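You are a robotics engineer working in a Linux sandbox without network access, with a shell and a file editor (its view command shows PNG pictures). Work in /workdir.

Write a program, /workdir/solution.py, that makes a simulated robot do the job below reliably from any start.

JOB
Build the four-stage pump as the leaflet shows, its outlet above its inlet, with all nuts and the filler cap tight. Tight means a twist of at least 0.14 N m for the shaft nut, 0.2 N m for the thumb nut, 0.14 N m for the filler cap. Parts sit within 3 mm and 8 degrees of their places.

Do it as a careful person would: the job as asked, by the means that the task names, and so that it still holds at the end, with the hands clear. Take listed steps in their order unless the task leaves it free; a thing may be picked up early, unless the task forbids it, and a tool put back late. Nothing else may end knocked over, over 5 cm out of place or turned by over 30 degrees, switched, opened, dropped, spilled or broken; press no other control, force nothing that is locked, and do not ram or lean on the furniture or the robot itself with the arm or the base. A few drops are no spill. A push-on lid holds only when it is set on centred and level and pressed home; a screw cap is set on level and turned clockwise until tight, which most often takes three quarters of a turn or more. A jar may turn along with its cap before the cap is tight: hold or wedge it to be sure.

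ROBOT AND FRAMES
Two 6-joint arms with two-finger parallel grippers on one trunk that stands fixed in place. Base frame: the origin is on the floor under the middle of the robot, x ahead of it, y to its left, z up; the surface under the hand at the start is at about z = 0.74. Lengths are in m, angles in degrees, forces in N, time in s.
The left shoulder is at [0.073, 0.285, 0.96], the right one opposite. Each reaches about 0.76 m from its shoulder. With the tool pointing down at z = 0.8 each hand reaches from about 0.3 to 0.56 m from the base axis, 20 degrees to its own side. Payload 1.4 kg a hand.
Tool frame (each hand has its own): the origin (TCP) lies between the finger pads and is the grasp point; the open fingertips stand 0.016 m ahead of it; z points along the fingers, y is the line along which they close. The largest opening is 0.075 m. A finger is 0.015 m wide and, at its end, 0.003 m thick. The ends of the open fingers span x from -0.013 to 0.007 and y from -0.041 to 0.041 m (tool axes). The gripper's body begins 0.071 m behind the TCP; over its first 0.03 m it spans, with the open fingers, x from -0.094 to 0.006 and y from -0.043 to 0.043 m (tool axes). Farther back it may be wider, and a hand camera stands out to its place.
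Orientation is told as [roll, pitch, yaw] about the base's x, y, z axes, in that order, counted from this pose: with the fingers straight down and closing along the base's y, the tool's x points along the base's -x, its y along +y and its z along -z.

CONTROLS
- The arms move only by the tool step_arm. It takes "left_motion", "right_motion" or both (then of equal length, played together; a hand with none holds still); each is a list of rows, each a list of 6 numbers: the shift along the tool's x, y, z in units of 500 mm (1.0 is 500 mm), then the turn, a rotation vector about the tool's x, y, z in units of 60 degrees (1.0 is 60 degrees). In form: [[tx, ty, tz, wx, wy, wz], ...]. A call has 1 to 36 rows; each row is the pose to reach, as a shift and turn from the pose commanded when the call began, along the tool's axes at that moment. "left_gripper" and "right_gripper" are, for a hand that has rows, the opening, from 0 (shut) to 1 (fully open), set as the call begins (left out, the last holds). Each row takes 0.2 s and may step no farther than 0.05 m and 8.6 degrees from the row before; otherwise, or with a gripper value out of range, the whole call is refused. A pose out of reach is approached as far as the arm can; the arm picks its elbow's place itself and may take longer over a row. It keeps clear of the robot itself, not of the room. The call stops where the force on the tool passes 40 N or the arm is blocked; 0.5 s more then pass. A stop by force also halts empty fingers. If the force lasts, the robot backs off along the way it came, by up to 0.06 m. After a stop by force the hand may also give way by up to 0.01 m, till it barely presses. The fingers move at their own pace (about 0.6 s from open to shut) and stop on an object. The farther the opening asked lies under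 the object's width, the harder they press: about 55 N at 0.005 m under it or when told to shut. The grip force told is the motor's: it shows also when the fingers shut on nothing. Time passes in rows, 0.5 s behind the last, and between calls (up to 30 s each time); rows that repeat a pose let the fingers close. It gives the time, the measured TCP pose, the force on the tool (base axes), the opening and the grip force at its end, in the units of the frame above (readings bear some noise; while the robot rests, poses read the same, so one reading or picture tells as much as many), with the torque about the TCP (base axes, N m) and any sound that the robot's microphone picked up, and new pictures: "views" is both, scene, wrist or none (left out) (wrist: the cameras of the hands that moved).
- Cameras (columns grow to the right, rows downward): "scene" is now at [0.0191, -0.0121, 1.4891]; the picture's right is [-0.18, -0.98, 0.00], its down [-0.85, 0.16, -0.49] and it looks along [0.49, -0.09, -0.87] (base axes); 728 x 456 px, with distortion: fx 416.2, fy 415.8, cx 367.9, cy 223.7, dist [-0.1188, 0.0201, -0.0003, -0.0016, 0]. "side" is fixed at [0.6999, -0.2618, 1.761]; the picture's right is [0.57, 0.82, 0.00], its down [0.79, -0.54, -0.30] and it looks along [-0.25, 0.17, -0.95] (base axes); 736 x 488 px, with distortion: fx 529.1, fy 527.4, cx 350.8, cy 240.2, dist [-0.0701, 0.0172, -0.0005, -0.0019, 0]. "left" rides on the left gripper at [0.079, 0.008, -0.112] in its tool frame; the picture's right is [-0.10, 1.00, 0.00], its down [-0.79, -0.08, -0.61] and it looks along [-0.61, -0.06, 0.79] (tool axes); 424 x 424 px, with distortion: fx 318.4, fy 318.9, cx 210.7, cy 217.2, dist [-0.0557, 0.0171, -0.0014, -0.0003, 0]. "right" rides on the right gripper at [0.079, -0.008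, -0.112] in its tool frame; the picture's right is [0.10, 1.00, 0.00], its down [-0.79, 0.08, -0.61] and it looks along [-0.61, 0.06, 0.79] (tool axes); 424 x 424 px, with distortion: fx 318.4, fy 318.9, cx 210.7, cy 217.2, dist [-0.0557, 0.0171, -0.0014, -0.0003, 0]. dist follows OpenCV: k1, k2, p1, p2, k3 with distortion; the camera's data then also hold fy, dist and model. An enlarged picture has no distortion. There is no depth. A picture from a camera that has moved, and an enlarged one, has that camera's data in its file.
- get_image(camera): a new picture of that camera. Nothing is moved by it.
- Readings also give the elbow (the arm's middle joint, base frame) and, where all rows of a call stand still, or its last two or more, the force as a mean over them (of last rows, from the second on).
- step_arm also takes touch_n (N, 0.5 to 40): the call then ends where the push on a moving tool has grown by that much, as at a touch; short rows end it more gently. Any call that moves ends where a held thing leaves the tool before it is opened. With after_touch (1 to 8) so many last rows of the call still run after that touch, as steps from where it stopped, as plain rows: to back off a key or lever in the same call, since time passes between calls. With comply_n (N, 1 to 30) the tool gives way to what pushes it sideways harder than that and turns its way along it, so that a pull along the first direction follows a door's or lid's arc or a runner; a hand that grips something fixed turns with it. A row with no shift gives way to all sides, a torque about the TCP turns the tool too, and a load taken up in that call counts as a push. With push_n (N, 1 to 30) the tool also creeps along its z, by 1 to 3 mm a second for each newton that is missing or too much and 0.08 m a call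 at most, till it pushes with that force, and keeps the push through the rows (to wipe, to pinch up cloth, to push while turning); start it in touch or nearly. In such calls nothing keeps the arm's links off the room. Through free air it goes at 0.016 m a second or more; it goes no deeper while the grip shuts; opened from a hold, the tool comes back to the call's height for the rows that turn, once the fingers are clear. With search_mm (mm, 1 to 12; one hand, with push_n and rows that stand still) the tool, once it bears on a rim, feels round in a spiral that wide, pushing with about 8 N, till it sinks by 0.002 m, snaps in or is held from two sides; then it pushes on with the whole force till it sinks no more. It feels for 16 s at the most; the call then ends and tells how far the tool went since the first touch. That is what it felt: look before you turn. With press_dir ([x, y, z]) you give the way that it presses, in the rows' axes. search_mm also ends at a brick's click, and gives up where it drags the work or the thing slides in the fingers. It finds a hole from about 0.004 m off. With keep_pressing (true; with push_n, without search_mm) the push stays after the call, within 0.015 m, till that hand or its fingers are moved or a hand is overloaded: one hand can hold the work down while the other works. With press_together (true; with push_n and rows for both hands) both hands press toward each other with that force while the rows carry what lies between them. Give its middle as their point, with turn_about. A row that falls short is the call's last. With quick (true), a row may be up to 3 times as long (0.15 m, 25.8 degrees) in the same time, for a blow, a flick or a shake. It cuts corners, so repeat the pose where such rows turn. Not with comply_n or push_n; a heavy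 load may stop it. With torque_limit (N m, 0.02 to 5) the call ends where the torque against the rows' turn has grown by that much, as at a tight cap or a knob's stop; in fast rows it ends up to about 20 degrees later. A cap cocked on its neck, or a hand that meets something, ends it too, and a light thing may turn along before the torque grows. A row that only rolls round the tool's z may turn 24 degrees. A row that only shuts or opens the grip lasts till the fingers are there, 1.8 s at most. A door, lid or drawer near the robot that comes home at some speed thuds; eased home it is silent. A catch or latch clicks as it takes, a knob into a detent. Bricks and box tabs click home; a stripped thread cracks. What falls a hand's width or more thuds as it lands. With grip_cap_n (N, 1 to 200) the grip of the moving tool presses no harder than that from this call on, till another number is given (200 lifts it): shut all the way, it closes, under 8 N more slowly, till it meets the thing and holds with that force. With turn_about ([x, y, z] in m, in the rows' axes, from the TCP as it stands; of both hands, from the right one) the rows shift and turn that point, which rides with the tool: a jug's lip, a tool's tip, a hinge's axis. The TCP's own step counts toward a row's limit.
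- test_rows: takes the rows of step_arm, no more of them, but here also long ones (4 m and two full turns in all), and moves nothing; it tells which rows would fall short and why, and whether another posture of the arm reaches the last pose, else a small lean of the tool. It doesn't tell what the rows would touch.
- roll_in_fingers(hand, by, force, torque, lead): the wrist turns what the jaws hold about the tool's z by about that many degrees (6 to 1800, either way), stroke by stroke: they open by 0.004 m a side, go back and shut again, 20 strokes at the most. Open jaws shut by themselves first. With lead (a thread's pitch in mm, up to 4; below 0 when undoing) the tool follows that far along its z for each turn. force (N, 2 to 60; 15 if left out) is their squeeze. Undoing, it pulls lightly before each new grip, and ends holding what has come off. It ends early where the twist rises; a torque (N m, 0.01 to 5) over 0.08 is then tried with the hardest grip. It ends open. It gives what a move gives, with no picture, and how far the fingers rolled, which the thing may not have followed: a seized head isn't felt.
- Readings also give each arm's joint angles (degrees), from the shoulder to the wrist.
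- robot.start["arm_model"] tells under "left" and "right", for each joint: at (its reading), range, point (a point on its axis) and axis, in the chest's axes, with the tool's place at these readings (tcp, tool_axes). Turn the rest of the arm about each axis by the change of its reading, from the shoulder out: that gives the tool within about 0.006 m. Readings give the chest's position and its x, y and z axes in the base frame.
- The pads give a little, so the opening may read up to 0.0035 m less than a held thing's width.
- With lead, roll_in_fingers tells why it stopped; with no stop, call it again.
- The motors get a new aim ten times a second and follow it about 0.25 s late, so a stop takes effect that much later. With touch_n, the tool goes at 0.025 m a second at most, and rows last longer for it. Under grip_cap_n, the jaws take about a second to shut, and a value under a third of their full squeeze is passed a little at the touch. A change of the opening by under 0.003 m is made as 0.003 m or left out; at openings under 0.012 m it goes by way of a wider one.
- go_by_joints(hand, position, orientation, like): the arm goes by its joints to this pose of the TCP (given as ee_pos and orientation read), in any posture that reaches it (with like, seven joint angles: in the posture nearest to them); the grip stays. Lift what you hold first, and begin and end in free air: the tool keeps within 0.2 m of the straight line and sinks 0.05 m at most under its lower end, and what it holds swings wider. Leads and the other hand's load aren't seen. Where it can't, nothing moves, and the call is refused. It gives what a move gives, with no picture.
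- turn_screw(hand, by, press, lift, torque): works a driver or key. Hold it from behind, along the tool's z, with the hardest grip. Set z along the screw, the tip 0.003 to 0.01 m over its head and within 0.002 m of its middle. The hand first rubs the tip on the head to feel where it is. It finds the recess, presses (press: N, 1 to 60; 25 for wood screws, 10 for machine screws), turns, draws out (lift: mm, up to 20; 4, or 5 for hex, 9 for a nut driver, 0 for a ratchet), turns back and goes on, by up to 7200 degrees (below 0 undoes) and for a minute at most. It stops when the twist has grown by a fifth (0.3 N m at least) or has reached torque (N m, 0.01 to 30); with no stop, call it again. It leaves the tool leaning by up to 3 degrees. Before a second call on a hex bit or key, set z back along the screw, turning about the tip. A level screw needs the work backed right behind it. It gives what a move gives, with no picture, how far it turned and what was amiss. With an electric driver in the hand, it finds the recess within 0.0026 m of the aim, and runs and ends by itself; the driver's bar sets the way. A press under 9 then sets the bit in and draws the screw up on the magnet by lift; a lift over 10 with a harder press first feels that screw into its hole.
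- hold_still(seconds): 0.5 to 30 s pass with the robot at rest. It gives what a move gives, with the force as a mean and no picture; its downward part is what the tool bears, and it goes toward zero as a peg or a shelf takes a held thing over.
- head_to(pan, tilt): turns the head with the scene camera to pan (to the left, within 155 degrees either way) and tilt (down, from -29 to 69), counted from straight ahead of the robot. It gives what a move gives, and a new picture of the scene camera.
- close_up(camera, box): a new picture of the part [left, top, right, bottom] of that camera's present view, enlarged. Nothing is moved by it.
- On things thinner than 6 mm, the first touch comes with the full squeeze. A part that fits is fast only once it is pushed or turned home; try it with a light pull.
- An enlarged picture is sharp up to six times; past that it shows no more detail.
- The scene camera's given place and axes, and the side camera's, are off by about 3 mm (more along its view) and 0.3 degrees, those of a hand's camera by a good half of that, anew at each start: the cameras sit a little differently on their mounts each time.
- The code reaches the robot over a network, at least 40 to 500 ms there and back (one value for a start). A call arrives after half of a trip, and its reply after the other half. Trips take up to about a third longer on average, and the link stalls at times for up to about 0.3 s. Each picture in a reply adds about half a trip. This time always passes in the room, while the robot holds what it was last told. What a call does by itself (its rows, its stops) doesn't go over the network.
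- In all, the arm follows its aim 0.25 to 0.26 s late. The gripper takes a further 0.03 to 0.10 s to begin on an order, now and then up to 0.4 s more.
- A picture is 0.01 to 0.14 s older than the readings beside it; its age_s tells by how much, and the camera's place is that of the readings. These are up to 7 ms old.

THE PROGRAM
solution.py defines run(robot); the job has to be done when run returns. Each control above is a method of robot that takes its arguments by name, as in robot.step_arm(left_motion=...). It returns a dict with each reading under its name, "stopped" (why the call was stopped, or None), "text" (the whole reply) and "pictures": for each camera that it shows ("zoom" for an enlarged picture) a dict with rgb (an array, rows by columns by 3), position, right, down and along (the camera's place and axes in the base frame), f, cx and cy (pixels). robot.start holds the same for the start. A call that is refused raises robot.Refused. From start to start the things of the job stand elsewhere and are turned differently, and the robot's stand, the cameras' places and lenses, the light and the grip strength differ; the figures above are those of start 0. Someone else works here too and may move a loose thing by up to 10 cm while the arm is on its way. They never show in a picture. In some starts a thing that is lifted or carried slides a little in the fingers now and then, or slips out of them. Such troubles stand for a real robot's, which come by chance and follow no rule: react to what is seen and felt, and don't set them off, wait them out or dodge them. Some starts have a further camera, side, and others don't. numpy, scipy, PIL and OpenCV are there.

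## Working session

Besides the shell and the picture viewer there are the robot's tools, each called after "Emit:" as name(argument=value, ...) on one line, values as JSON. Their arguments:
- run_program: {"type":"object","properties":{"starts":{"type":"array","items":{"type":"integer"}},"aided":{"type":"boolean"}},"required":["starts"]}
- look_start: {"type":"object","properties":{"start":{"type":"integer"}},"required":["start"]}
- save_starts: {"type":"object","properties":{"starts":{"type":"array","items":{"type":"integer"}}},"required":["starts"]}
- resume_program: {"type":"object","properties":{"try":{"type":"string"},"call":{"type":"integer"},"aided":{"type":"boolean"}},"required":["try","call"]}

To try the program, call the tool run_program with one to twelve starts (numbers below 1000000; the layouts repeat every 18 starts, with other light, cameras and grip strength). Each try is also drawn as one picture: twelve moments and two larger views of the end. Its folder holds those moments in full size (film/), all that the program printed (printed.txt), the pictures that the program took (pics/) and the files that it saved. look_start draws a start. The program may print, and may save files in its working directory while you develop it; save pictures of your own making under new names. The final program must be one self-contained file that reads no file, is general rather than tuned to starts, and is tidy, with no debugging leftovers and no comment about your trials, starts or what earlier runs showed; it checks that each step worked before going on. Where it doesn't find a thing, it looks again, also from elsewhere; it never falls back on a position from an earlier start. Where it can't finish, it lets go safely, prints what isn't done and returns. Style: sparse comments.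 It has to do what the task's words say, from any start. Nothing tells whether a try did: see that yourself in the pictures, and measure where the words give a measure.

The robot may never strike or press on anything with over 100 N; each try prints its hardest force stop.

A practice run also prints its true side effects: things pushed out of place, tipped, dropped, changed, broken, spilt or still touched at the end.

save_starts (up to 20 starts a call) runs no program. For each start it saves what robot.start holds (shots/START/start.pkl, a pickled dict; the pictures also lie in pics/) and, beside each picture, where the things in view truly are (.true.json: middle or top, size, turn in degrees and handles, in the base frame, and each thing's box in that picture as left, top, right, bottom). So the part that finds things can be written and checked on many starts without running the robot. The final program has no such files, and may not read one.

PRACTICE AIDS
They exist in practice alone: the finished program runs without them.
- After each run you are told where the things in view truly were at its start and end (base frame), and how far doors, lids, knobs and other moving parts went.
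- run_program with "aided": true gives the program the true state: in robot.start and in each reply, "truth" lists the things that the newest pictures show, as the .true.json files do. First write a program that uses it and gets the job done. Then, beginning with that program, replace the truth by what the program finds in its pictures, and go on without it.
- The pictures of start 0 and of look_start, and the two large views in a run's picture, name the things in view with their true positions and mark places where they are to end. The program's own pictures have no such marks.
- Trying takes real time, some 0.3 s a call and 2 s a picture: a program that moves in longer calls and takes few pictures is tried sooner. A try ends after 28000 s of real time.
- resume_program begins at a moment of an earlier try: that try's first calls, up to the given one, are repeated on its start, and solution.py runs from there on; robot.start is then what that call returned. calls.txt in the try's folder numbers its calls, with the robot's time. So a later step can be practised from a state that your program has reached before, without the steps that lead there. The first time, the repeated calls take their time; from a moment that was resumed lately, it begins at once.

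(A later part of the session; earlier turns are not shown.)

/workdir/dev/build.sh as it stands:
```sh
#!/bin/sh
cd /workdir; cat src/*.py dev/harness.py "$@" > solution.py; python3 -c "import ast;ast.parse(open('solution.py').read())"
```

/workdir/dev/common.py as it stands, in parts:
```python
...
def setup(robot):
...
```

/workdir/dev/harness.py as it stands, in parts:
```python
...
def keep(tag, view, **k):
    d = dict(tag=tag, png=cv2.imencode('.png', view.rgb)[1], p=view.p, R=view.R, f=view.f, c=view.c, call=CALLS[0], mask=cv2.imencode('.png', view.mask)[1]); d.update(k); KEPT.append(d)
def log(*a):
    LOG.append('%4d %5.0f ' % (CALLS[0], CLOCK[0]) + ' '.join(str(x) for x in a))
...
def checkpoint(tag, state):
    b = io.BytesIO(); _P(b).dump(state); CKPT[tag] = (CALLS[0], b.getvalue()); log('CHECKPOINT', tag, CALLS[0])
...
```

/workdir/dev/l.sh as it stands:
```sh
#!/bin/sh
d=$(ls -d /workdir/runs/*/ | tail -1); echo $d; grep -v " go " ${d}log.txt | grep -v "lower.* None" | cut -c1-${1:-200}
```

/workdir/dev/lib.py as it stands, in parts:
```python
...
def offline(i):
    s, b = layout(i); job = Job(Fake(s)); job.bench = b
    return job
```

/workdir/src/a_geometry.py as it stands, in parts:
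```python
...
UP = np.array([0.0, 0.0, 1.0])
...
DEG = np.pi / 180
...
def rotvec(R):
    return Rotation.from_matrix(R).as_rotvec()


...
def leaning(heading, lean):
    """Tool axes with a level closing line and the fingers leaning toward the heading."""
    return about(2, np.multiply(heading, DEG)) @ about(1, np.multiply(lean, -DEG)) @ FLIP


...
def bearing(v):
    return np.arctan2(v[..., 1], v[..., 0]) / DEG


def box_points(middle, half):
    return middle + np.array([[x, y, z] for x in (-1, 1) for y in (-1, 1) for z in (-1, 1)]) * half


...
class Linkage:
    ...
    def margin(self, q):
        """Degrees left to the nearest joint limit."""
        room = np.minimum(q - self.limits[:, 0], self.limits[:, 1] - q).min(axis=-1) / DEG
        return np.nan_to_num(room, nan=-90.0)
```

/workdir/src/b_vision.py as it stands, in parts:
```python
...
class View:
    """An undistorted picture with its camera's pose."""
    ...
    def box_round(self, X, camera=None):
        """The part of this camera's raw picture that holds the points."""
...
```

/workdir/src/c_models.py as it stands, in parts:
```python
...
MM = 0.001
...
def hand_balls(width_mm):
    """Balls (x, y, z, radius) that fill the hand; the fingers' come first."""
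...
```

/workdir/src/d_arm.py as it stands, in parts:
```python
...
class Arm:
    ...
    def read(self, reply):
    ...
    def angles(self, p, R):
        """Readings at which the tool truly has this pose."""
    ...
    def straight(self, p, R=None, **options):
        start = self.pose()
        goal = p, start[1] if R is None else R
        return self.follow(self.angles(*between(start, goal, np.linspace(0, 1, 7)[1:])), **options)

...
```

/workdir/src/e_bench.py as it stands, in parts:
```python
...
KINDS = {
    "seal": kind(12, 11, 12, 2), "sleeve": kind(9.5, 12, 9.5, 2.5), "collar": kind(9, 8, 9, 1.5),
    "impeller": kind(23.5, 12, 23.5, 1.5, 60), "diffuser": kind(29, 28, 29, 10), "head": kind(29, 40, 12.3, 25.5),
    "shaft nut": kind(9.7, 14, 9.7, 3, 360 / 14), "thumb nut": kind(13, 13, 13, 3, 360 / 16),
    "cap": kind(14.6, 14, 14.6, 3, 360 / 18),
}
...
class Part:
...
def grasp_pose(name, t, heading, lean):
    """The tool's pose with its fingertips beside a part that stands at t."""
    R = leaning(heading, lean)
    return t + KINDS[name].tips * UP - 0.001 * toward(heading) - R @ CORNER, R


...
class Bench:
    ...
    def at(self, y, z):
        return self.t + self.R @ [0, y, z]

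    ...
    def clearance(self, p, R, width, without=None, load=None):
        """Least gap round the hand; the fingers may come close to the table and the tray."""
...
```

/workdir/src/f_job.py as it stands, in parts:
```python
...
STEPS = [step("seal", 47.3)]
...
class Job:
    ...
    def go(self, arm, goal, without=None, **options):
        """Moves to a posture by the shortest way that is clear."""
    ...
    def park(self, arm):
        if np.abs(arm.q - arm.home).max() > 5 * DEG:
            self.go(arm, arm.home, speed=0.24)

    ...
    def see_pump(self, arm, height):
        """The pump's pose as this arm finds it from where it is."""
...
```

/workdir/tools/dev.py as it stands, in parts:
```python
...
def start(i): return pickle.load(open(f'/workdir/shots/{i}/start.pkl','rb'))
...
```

View /tmp/m.png

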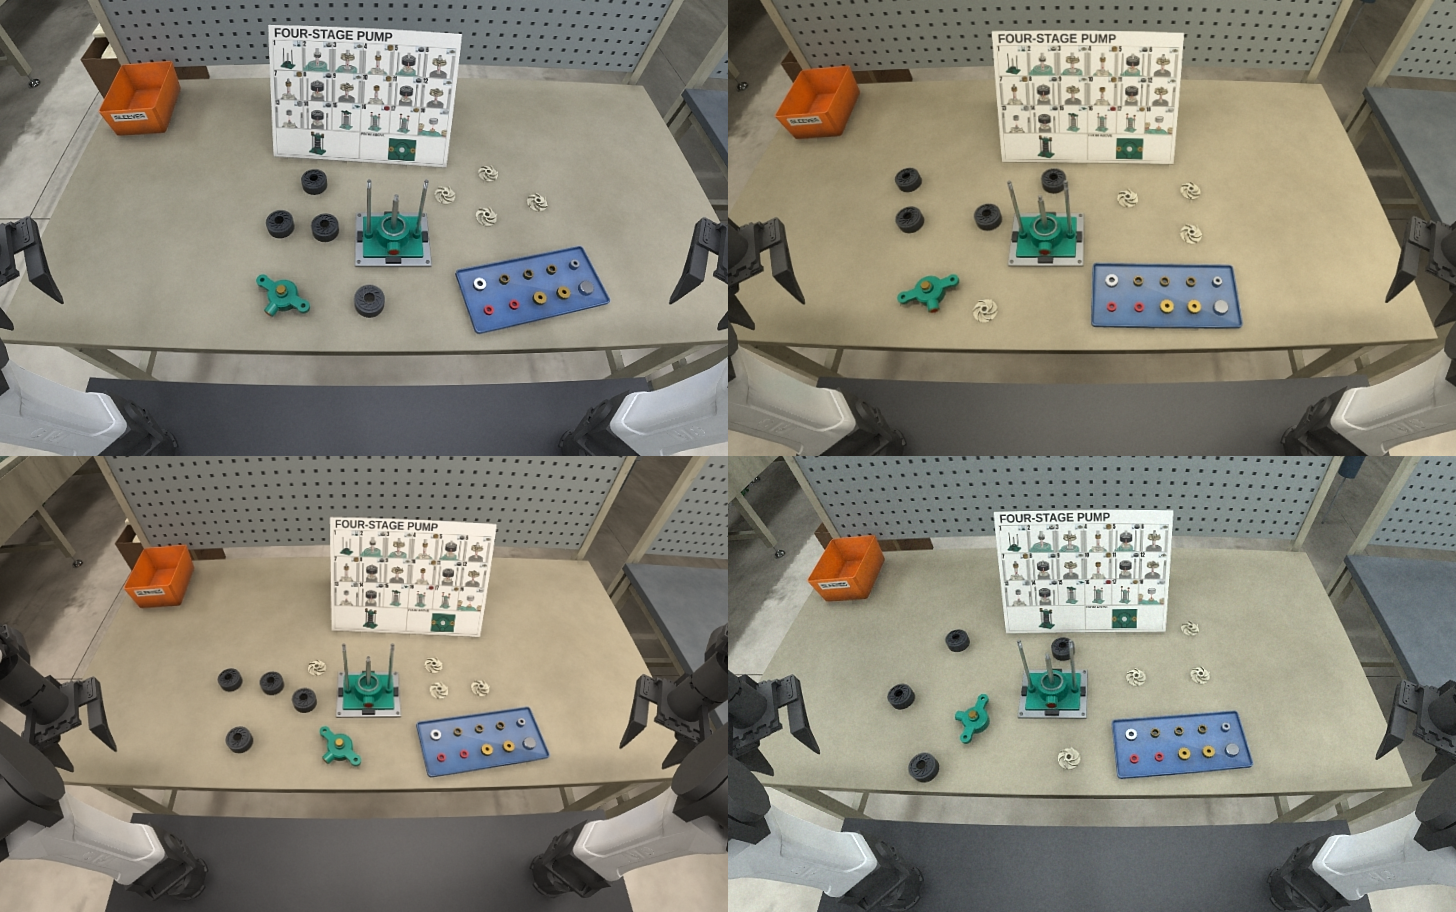

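```bash
cd /workdir; cat > /tmp/a.py <<'E'
exec(open('/workdir/dev/lib.py').read())
import itertools
LE=np.arange(15,68,2.5)[:,None]
for i in (7,0,4,14,8):
    job=offline(i); b=job.bench; b.loose=[]; b.tray=[]
    print('layout',i,b.t)
    for n,place in enumerate(STEPS):
        size=KINDS[place.name]
        if place.name=='diffuser' and n in (3,6):
            for tips,op in ((10,69),(17,64)):
                size.tips=tips*MM
                for arm in job.arms:
                    H=bearing(b.t-arm.link.base)+np.arange(-70,71,5.)
                    low=np.full((len(LE),len(H)),np.inf); going=np.ones(low.shape,bool)
                    for z in np.linspace(place.entry+.01,place.seat,23):
                        p,R=grasp_pose(place.name,b.at(0,z),H,LE)
                        going&=(arm.margin(p,R)>2)&(b.clearance(p,R,op*MM)>.004); low[going]=z
                    f=(low-place.seat)*1e3
                    print('  dif',n,tips,arm.hand,' '.join('%g:%.0f@%.0f'%(LE[k,0],f[k].min(),H[f[k].argmin()]) for k in range(0,len(LE),1) if LE[k,0] in (20,30,40,50,55,57.5,60,62.5,65)))
        if place.torque:
            for arm in job.arms:
                H=bearing(b.t-arm.link.base)+np.arange(-120,121,5.)
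                ok=True
                for z in (place.entry,place.seat):
                    p,R=grasp_pose(place.name,b.at(place.y,z),H,LE)
                    ok=ok&(arm.margin(p,R)>3)&(b.clearance(p,R,2*size.waist+.014)>.006)
                def runlen(r): return max([len(list(g)) for k,g in itertools.groupby(r) if k]+[1])*5-5
                print('  ',place.name,place.y,arm.hand,' '.join('%g:%d'%(LE[k,0],runlen(ok[k])) for k in range(0,len(LE),2)))
        b.built.append(Part(place.name,b.at(place.y,place.seat)))
E
python3 /tmp/a.py
```

```text
layout 7 [0.39 0.15 0.74]
  dif 3 10 left 20:41@-79 30:66@-79 40:81@-94 50:76@-59 55:66@1 57.5:0@1 60:0@-4 62.5:0@-4 65:0@-9
  dif 3 10 right 20:inf@-16 30:71@54 40:81@59 50:76@59 55:66@-1 57.5:46@-1 60:0@-1 62.5:0@-6 65:0@-6
  dif 3 17 left 20:35@-94 30:61@-94 40:71@-94 50:76@-64 55:46@1 57.5:0@1 60:0@-4 62.5:0@-9 65:0@-9
  dif 3 17 right 20:inf@-16 30:61@79 40:71@64 50:71@119 55:56@-1 57.5:0@-1 60:0@-6 62.5:0@-6 65:0@-11
  dif 6 10 left 20:20@-94 30:44@-94 40:56@-94 50:52@-59 55:40@1 57.5:0@1 60:0@-4 62.5:0@-4 65:0@-9
  dif 6 10 right 20:inf@-16 30:44@79 40:56@59 50:52@59 55:44@-1 57.5:20@-1 60:0@-1 62.5:0@-6 65:0@-6
  dif 6 17 left 20:12@-94 30:36@-94 40:48@-94 50:52@-64 55:20@1 57.5:0@1 60:0@-4 62.5:0@-9 65:0@-9
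  dif 6 17 right 20:inf@-16 30:36@79 40:48@64 50:48@119 55:32@-1 57.5:0@-1 60:0@-6 62.5:0@-6 65:0@-11
   shaft nut 0.0 left 15:0 20:0 25:0 30:0 35:0 40:0 45:0 50:0 55:0 60:0 65:0
   shaft nut 0.0 right 15:0 20:0 25:0 30:0 35:0 40:0 45:0 50:0 55:0 60:0 65:0
   thumb nut 0.05 left 15:225 20:215 25:215 30:195 35:185 40:185 45:175 50:165 55:165 60:155 65:120
   thumb nut 0.05 right 15:0 20:0 25:0 30:0 35:0 40:55 45:85 50:95 55:105 60:115 65:55
   thumb nut -0.05 left 15:225 20:205 25:195 30:185 35:180 40:175 45:170 50:165 55:160 60:155 65:75
   thumb nut -0.05 right 15:0 20:35 25:95 30:115 35:125 40:135 45:135 50:140 55:140 60:145 65:145
   cap 0.0 left 15:220 20:220 25:210 30:200 35:190 40:180 45:75 50:60 55:40 60:35 65:35
   cap 0.0 right 15:0 20:0 25:0 30:60 35:90 40:110 45:75 50:60 55:50 60:35 65:30
layout 0 [ 0.49 -0.05  0.74]
  dif 3 10 left 20:inf@-109 30:71@-84 40:81@-99 50:76@-59 55:66@1 57.5:46@1 60:0@-4 62.5:0@-9 65:0@-9
  dif 3 10 right 20:41@80 30:66@80 40:81@60 50:76@60 55:66@0 57.5:0@0 60:0@-5 62.5:0@-5 65:0@-10
  dif 3 17 left 20:inf@-109 30:61@-79 40:71@-94 50:76@-64 55:56@1 57.5:0@1 60:0@-4 62.5:0@-9 65:0@-9
  dif 3 17 right 20:35@75 30:61@75 40:71@60 50:76@0 55:46@0 57.5:0@0 60:0@-5 62.5:0@-10 65:0@-10
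  dif 6 10 left 20:inf@-109 30:44@-84 40:56@-99 50:52@-59 55:44@1 57.5:20@1 60:0@-4 62.5:0@-9 65:0@-9
  dif 6 10 right 20:16@80 30:44@75 40:56@60 50:52@60 55:40@0 57.5:0@0 60:0@-5 62.5:0@-5 65:0@-10
  dif 6 17 left 20:inf@-109 30:36@-79 40:48@-94 50:52@-64 55:32@1 57.5:0@1 60:0@-4 62.5:0@-9 65:0@-9
  dif 6 17 right 20:12@75 30:36@80 40:48@60 50:52@0 55:20@0 57.5:0@0 60:0@-5 62.5:0@-10 65:0@-10
   shaft nut 0.0 left 15:0 20:0 25:0 30:0 35:0 40:0 45:0 50:0 55:0 60:0 65:0
   shaft nut 0.0 right 15:0 20:0 25:0 30:0 35:0 40:0 45:0 50:0 55:0 60:0 65:0
   thumb nut 0.05 left 15:0 20:0 25:90 30:110 35:120 40:130 45:135 50:140 55:140 60:140 65:135
   thumb nut 0.05 right 15:0 20:0 25:90 30:110 35:120 40:130 45:130 50:140 55:140 60:140 65:65
   thumb nut -0.05 left 15:0 20:0 25:0 30:0 35:40 40:75 45:90 50:105 55:110 60:120 65:50
   thumb nut -0.05 right 15:115 20:140 25:140 30:150 35:150 40:150 45:150 50:150 55:150 60:150 65:130
   cap 0.0 left 15:0 20:0 25:0 30:70 35:100 40:110 45:60 50:50 55:40 60:35 65:35
   cap 0.0 right 15:50 20:110 25:130 30:140 35:140 40:150 45:65 50:55 55:40 60:40 65:40
layout 4 [0.49 0.1  0.74]
  dif 3 10 left 20:41@-80 30:66@-80 40:81@-95 50:76@-60 55:66@0 57.5:0@0 60:0@-5 62.5:0@-5 65:0@-10
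  dif 3 10 right 20:inf@-27 30:inf@-27 40:81@58 50:76@58 55:66@-2 57.5:51@-2 60:0@-2 62.5:0@-7 65:0@-7
  dif 3 17 left 20:35@-95 30:61@-95 40:71@-95 50:76@-65 55:46@0 57.5:0@0 60:0@-5 62.5:0@-10 65:0@-10
  dif 3 17 right 20:inf@-27 30:inf@-27 40:71@63 50:76@63 55:61@-2 57.5:41@-2 60:0@-2 62.5:0@-7 65:0@-12
  dif 6 10 left 20:20@-95 30:44@-95 40:56@-95 50:52@-60 55:40@0 57.5:0@0 60:0@-5 62.5:0@-5 65:0@-10
  dif 6 10 right 20:inf@-27 30:inf@-27 40:56@58 50:52@58 55:44@-2 57.5:24@-2 60:0@-2 62.5:0@-7 65:0@-7
  dif 6 17 left 20:12@-95 30:36@-95 40:48@-95 50:52@-65 55:20@0 57.5:0@0 60:0@-5 62.5:0@-10 65:0@-10
  dif 6 17 right 20:inf@-27 30:inf@-27 40:48@63 50:52@63 55:36@-2 57.5:16@-2 60:0@-2 62.5:0@-7 65:0@-12
   shaft nut 0.0 left 15:0 20:0 25:0 30:0 35:0 40:0 45:0 50:0 55:0 60:0 65:0
   shaft nut 0.0 right 15:0 20:0 25:0 30:0 35:0 40:0 45:0 50:0 55:0 60:0 65:0
   thumb nut 0.05 left 15:150 20:155 25:160 30:160 35:160 40:160 45:160 50:155 55:150 60:150 65:125
   thumb nut 0.05 right 15:0 20:0 25:0 30:0 35:0 40:0 45:55 50:75 55:90 60:100 65:40
   thumb nut -0.05 left 15:0 20:100 25:120 30:130 35:140 40:140 45:145 50:150 55:150 60:150 65:70
   thumb nut -0.05 right 15:0 20:0 25:0 30:65 35:90 40:105 45:115 50:125 55:130 60:130 65:135
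   cap 0.0 left 15:130 20:140 25:150 30:150 35:150 40:150 45:60 50:50 55:40 60:40 65:40
   cap 0.0 right 15:0 20:0 25:0 30:0 35:50 40:80 45:50 50:45 55:35 60:35 65:35
layout 14 [0.54 0.   0.74]
  dif 3 10 left 20:inf@-102 30:71@-62 40:81@-87 50:81@-62 55:66@-2 57.5:51@-2 60:0@-2 62.5:0@-7 65:0@-7
  dif 3 10 right 20:inf@-38 30:71@52 40:81@57 50:81@62 55:66@2 57.5:51@-3 60:0@-3 62.5:0@-8 65:0@-8
  dif 3 17 left 20:inf@-102 30:66@-62 40:71@-82 50:71@-62 55:61@-2 57.5:41@-2 60:0@-2 62.5:0@-7 65:0@-12
  dif 3 17 right 20:inf@-38 30:66@57 40:71@62 50:71@62 55:61@-3 57.5:41@-3 60:0@-3 62.5:0@-8 65:0@-13
  dif 6 10 left 20:inf@-102 30:48@-62 40:56@-87 50:56@-62 55:44@-2 57.5:24@-2 60:0@-2 62.5:0@-7 65:0@-7
  dif 6 10 right 20:inf@-38 30:48@52 40:56@57 50:56@62 55:44@2 57.5:24@-3 60:0@-3 62.5:0@-8 65:0@-8
  dif 6 17 left 20:inf@-102 30:40@-62 40:48@-82 50:48@-62 55:36@-2 57.5:12@-2 60:0@-2 62.5:0@-7 65:0@-12
  dif 6 17 right 20:inf@-38 30:40@57 40:48@62 50:48@62 55:36@-3 57.5:12@2 60:0@-3 62.5:0@-8 65:0@-13
   shaft nut 0.0 left 15:0 20:0 25:0 30:0 35:0 40:0 45:0 50:0 55:0 60:0 65:0
   shaft nut 0.0 right 15:0 20:0 25:0 30:0 35:0 40:0 45:0 50:0 55:0 60:0 65:0
   thumb nut 0.05 left 15:0 20:0 25:40 30:90 35:110 40:120 45:125 50:130 55:130 60:135 65:125
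   thumb nut 0.05 right 15:0 20:0 25:0 30:0 35:20 40:65 45:85 50:100 55:110 60:115 65:50
   thumb nut -0.05 left 15:0 20:0 25:0 30:0 35:20 40:65 45:85 50:100 55:110 60:115 65:50
   thumb nut -0.05 right 15:0 20:0 25:40 30:90 35:110 40:120 45:125 50:130 55:130 60:135 65:125
   cap 0.0 left 15:0 20:0 25:0 30:50 35:80 40:100 45:50 50:40 55:35 60:35 65:35
   cap 0.0 right 15:0 20:0 25:0 30:50 35:80 40:100 45:50 50:40 55:35 60:35 65:35
layout 8 [0.59 0.05 0.74]
  dif 3 10 left 20:inf@-95 30:inf@-95 40:81@-70 50:76@-60 55:66@-0 57.5:0@-0 60:0@-5 62.5:0@-5 65:0@-10
  dif 3 10 right 20:inf@-37 30:inf@-37 40:inf@-37 50:76@58 55:66@-2 57.5:46@-2 60:0@-2 62.5:0@-7 65:0@-7
  dif 3 17 left 20:inf@-95 30:inf@-95 40:71@-65 50:76@-65 55:46@-0 57.5:0@-0 60:0@-5 62.5:0@-10 65:0@-10
  dif 3 17 right 20:inf@-37 30:inf@-37 40:inf@-37 50:76@-2 55:56@-2 57.5:0@-2 60:0@-2 62.5:0@-7 65:0@-12
  dif 6 10 left 20:inf@-95 30:inf@-95 40:56@-70 50:52@-60 55:40@-0 57.5:0@-0 60:0@-5 62.5:0@-5 65:0@-10
  dif 6 10 right 20:inf@-37 30:inf@-37 40:inf@-37 50:52@58 55:44@-2 57.5:24@-2 60:0@-2 62.5:0@-7 65:0@-7
  dif 6 17 left 20:inf@-95 30:inf@-95 40:48@-65 50:52@-65 55:20@-0 57.5:0@-0 60:0@-5 62.5:0@-10 65:0@-10
  dif 6 17 right 20:inf@-37 30:inf@-37 40:inf@-37 50:52@-2 55:32@-2 57.5:0@-2 60:0@-2 62.5:0@-7 65:0@-12
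   shaft nut 0.0 left 15:0 20:0 25:0 30:0 35:0 40:0 45:0 50:0 55:0 60:0 65:0
   shaft nut 0.0 right 15:0 20:0 25:0 30:0 35:0 40:0 45:0 50:0 55:0 60:0 65:0
   thumb nut 0.05 left 15:0 20:0 25:0 30:30 35:80 40:100 45:110 50:120 55:120 60:130 65:115
   thumb nut 0.05 right 15:0 20:0 25:0 30:0 35:0 40:0 45:0 50:25 55:55 60:75 65:35
   thumb nut -0.05 left 15:0 20:0 25:0 30:0 35:0 40:40 45:70 50:90 55:100 60:110 65:60
   thumb nut -0.05 right 15:0 20:0 25:0 30:0 35:0 40:40 45:70 50:90 55:100 60:110 65:115
   cap 0.0 left 15:0 20:0 25:0 30:0 35:50 40:80 45:50 50:40 55:40 60:35 65:40
   cap 0.0 right 15:0 20:0 25:0 30:0 35:0 40:0 45:15 50:20 55:25 60:30 65:35
```

```bash
cd /workdir; cat > /tmp/main.py <<'E'
def main(robot):
    job = setup(robot); b = job.bench; arm = job.arms[0]
    checkpoint('ready', job)
    spot = np.array([0.55, 0.36, b.level])
    for lean in (0+25, 62, 72, 80):
        R = leaning(10, lean)
        top = {25: .03, 62: .05, 72: .075, 80: .09}[lean]
        job.go(arm, arm.angles(spot + (top + .03) * UP, R), grip=.064)
        out = []
        for z in np.arange(top, 0.0, -0.003):
            arm.straight(spot + z * UP, R, speed=.03)
            p, Rr = arm.pose(); lag = p[2] - spot[2] - z
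            balls = hand_balls(64); P = p + balls[:, :3] @ Rr.T
            out.append('%.1f/%.1f/%.1f' % ((p[2] - spot[2]) * 1e3, lag * 1e3, ((P[:, 2] - balls[:, 3]).min() - spot[2]) * 1e3))
            if lag > .005 or arm.reply['stopped']: break
        log('table', lean, ' '.join(out[-8:]), arm.force, rotvec(Rr @ R.T) / DEG)
        if lean == 72:
            v = View(robot.close_up(camera='side', box=View(robot.start['pictures']['side']).box_round(p + box_points([0,0,-.07],[.12,.08,.1]) @ Rr.T))['pictures']['zoom']); keep('side', v, t=p, Rt=Rr)
        arm.straight(spot + (top + .03) * UP, R, speed=.06)
    for lean, op in ((50, .064), (54, .064), (57.5, .064)):
        R = leaning(0, lean)
        pose = lambda z: grasp_pose('diffuser', b.at(0, z + .007), 0, lean)
        job.go(arm, arm.angles(*pose(.17)), grip=op)
        _, pump = job.see_pump(arm, .13)
        pose = lambda z: grasp_pose('diffuser', pump.t + (z + .007) * UP, 0, lean)
        out = []
        for z in np.arange(.14, .05, -0.005):
            p, R = pose(z); arm.straight(p, R, speed=.03)
            lag = arm.pose()[0] - p
            out.append('%.0f:%.1f,%.1f,%.1f/%.1f' % (z * 1e3, *(lag * 1e3), b.clearance(*arm.pose(), op) * 1e3))
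            if lag[2] > .005 or arm.reply['stopped']: break
        log('rods', lean, ' '.join(out), arm.force)
        arm.straight(*pose(.17), speed=.06)
    job.park(arm)
E
dev/build.sh dev/common.py /tmp/main.py
```

```text
(no output)
```

Emit:
run_program(starts=[0], aided=true)

```text
start 0: the program ran to its end; ended at 183 s after 127 calls; force stops 0; side effects: none; picture: runs/022_start0/film.png
truly, at the start (base frame, m): shaft seal middle [0.38, -0.219, 0.749], turned -79.0 degrees; impeller middle [0.674, -0.286, 0.746], turned -144.0 degrees; shaft sleeve middle [0.39, -0.271, 0.75], turned -79.0 degrees; diffuser middle [0.345, -0.001, 0.754], turned -63.0 degrees; impeller middle [0.548, -0.261, 0.746], turned 38.0 degrees; shaft sleeve middle [0.401, -0.323, 0.75], turned -79.0 degrees; diffuser middle [0.521, 0.19, 0.754], turned 155.0 degrees; impeller middle [0.608, -0.175, 0.746], turned 96.0 degrees; shaft sleeve middle [0.411, -0.375, 0.75], turned -79.0 degrees; diffuser middle [0.513, 0.092, 0.754], turned -82.0 degrees; impeller middle [0.589, -0.388, 0.746], turned 178.0 degrees; diffuser middle [0.639, 0.125, 0.754], turned 162.0 degrees; outlet head middle [0.349, 0.17, 0.76], turned -122.0 degrees; rod collar middle [0.326, -0.23, 0.748], turned -79.0 degrees; rod collar middle [0.336, -0.282, 0.748], turned -79.0 degrees; shaft nut middle [0.422, -0.427, 0.751], turned -79.0 degrees
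truly, at the end (base frame, m): shaft seal middle [0.38, -0.219, 0.749], turned -79.0 degrees; impeller middle [0.674, -0.286, 0.746], turned -144.0 degrees; shaft sleeve middle [0.39, -0.271, 0.75], turned -79.0 degrees; diffuser middle [0.345, -0.001, 0.754], turned -63.0 degrees; impeller middle [0.548, -0.261, 0.746], turned 38.0 degrees; shaft sleeve middle [0.401, -0.323, 0.75], turned -79.0 degrees; diffuser middle [0.521, 0.19, 0.754], turned 155.0 degrees; impeller middle [0.608, -0.175, 0.746], turned 96.0 degrees; shaft sleeve middle [0.411, -0.375, 0.75], turned -79.0 degrees; diffuser middle [0.513, 0.092, 0.754], turned -82.0 degrees; impeller middle [0.589, -0.388, 0.746], turned 178.0 degrees; diffuser middle [0.639, 0.125, 0.754], turned 162.0 degrees; outlet head middle [0.349, 0.17, 0.76], turned -122.0 degrees; rod collar middle [0.326, -0.23, 0.748], turned -79.0 degrees; rod collar middle [0.336, -0.282, 0.748], turned -79.0 degrees; shaft nut middle [0.422, -0.427, 0.751], turned -79.0 degrees
calls 127 real 70 cpu 3
```

```bash
cd /workdir; dev/l.sh 700 | grep -v calib
```

```text
/workdir/runs/022_start0/
   4     4 pump [493.6  -51.38 740.02] [ 0.   -0.   -0.07] 0.7183893588626568
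  17    21 fingers True [-5.08 -0.31  1.09] [ 0.28  0.17  0.   -1.23 -2.35  1.89]
  31    43 fingers True [ 0.35 -0.5  -1.24] [-0.42  0.32  0.58 -0.63  2.18 -1.65]
  32    47 CHECKPOINT ready 32
  40    60 table 25 29.7/-0.3/14.5 28.1/1.1/12.9 23.3/-0.7/8.0 20.3/-0.7/5.0 19.4/1.4/4.1 19.3/4.3/4.0 18.6/6.6/3.4 [-3.4 -0.4  4. ] [ 0.12 -0.36 -0.19]
  50    76 table 62 49.7/-0.3/16.9 46.7/-0.3/13.1 43.7/-0.3/10.3 40.5/-0.5/7.1 38.3/0.3/4.9 35.4/0.4/1.6 35.1/3.1/1.4 35.0/6.0/1.2 [-4.4 -1.2  7.5] [-0.1  -0.07  0.04]
  60    90 table 72 75.8/0.8/17.1 72.1/0.1/13.8 70.9/1.9/11.4 67.6/1.6/8.3 62.4/-0.6/3.5 61.8/1.8/2.7 61.7/4.7/2.5 61.4/7.4/2.3 [-5.  -0.4 10.9] [ 0.08 -0.16 -0.29]
  69   101 table 80 89.1/-0.9/11.5 86.6/-0.4/8.5 84.4/0.4/6.1 82.1/1.1/4.2 81.2/3.2/3.1 82.5/7.5/3.2 [-3.5  0.8  6.3] [ 0.04 -0.65 -0.02]
  72   107 pump 0.79 [0.07 1.45 0.94] [-0.14  0.08  0.06]
  84   122 rods 50 140:-0.7,-0.6,-0.2/6.8 135:-0.2,-0.4,0.4/5.8 130:-0.9,-0.4,1.3/6.1 125:-0.4,-0.3,0.7/3.9 120:-0.4,0.3,-1.2/2.9 115:-0.8,-0.1,-1.1/3.4 110:-1.0,-0.1,-1.2/1.7 105:-0.8,0.1,-0.3/-0.4 100:-0.6,-0.1,-0.2/-0.6 95:-1.5,-1.0,0.8/0.4 90:-0.4,-0.1,3.4/-0.6 85:0.1,-0.5,7.4/-0.6 [-7.3  6.6  4.1]
  87   126 pump 0.78 [-0.32  0.57  1.37] [-0.18  0.02  0.03]
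 104   148 rods 54 140:0.6,-0.6,0.4/7.7 135:-0.2,0.6,-1.7/7.5 130:-1.3,-1.2,0.5/8.0 125:-0.7,0.9,-0.8/6.7 120:-0.2,-1.0,1.4/6.4 115:-0.7,0.2,1.5/6.8 110:-0.4,0.5,0.2/5.8 105:-1.0,0.1,-0.3/4.7 100:-0.9,0.2,-0.1/4.5 95:-1.6,0.5,-1.1/4.7 90:-1.0,0.3,-0.6/1.8 85:-0.2,-0.3,-0.5/0.1 80:-1.4,-1.5,0.6/1.4 75:-0.1,0.4,-0.3/0.4 70:-1.5,-1.9,1.2/1.1 65:-1.2,-0.7,3.3/1.8 60:0.2,0.1,7.7/0.9 [-3.9  1.6  2.3]
 107   152 pump 0.72 [-0.64  0.57  1.46] [-0.16 -0.02  0.03]
 125   176 rods 57.5 140:-1.7,-0.8,0.5/9.1 135:-0.9,1.2,-0.2/8.2 130:-1.6,1.4,-2.0/8.3 125:-0.7,0.0,0.3/9.2 120:-0.9,0.7,0.3/8.6 115:-2.1,-0.3,-0.3/9.7 110:-1.2,-0.1,0.6/9.5 105:-1.4,0.8,-0.5/8.7 100:-0.3,-0.1,-0.6/8.3 95:-0.4,0.3,-1.2/8.1 90:-1.9,-0.3,-1.2/7.6 85:-0.3,0.5,1.1/6.0 80:-0.8,-0.8,0.3/6.4 75:-1.2,0.8,-0.6/6.9 70:-0.1,-0.6,0.8/6.2 65:0.5,1.0,-0.8/5.3 60:-2.6,0.1,-0.7/8.4 55:-0.5,1.3,0.4/6.0 [ 2.7 -4.4 -1.7]
```

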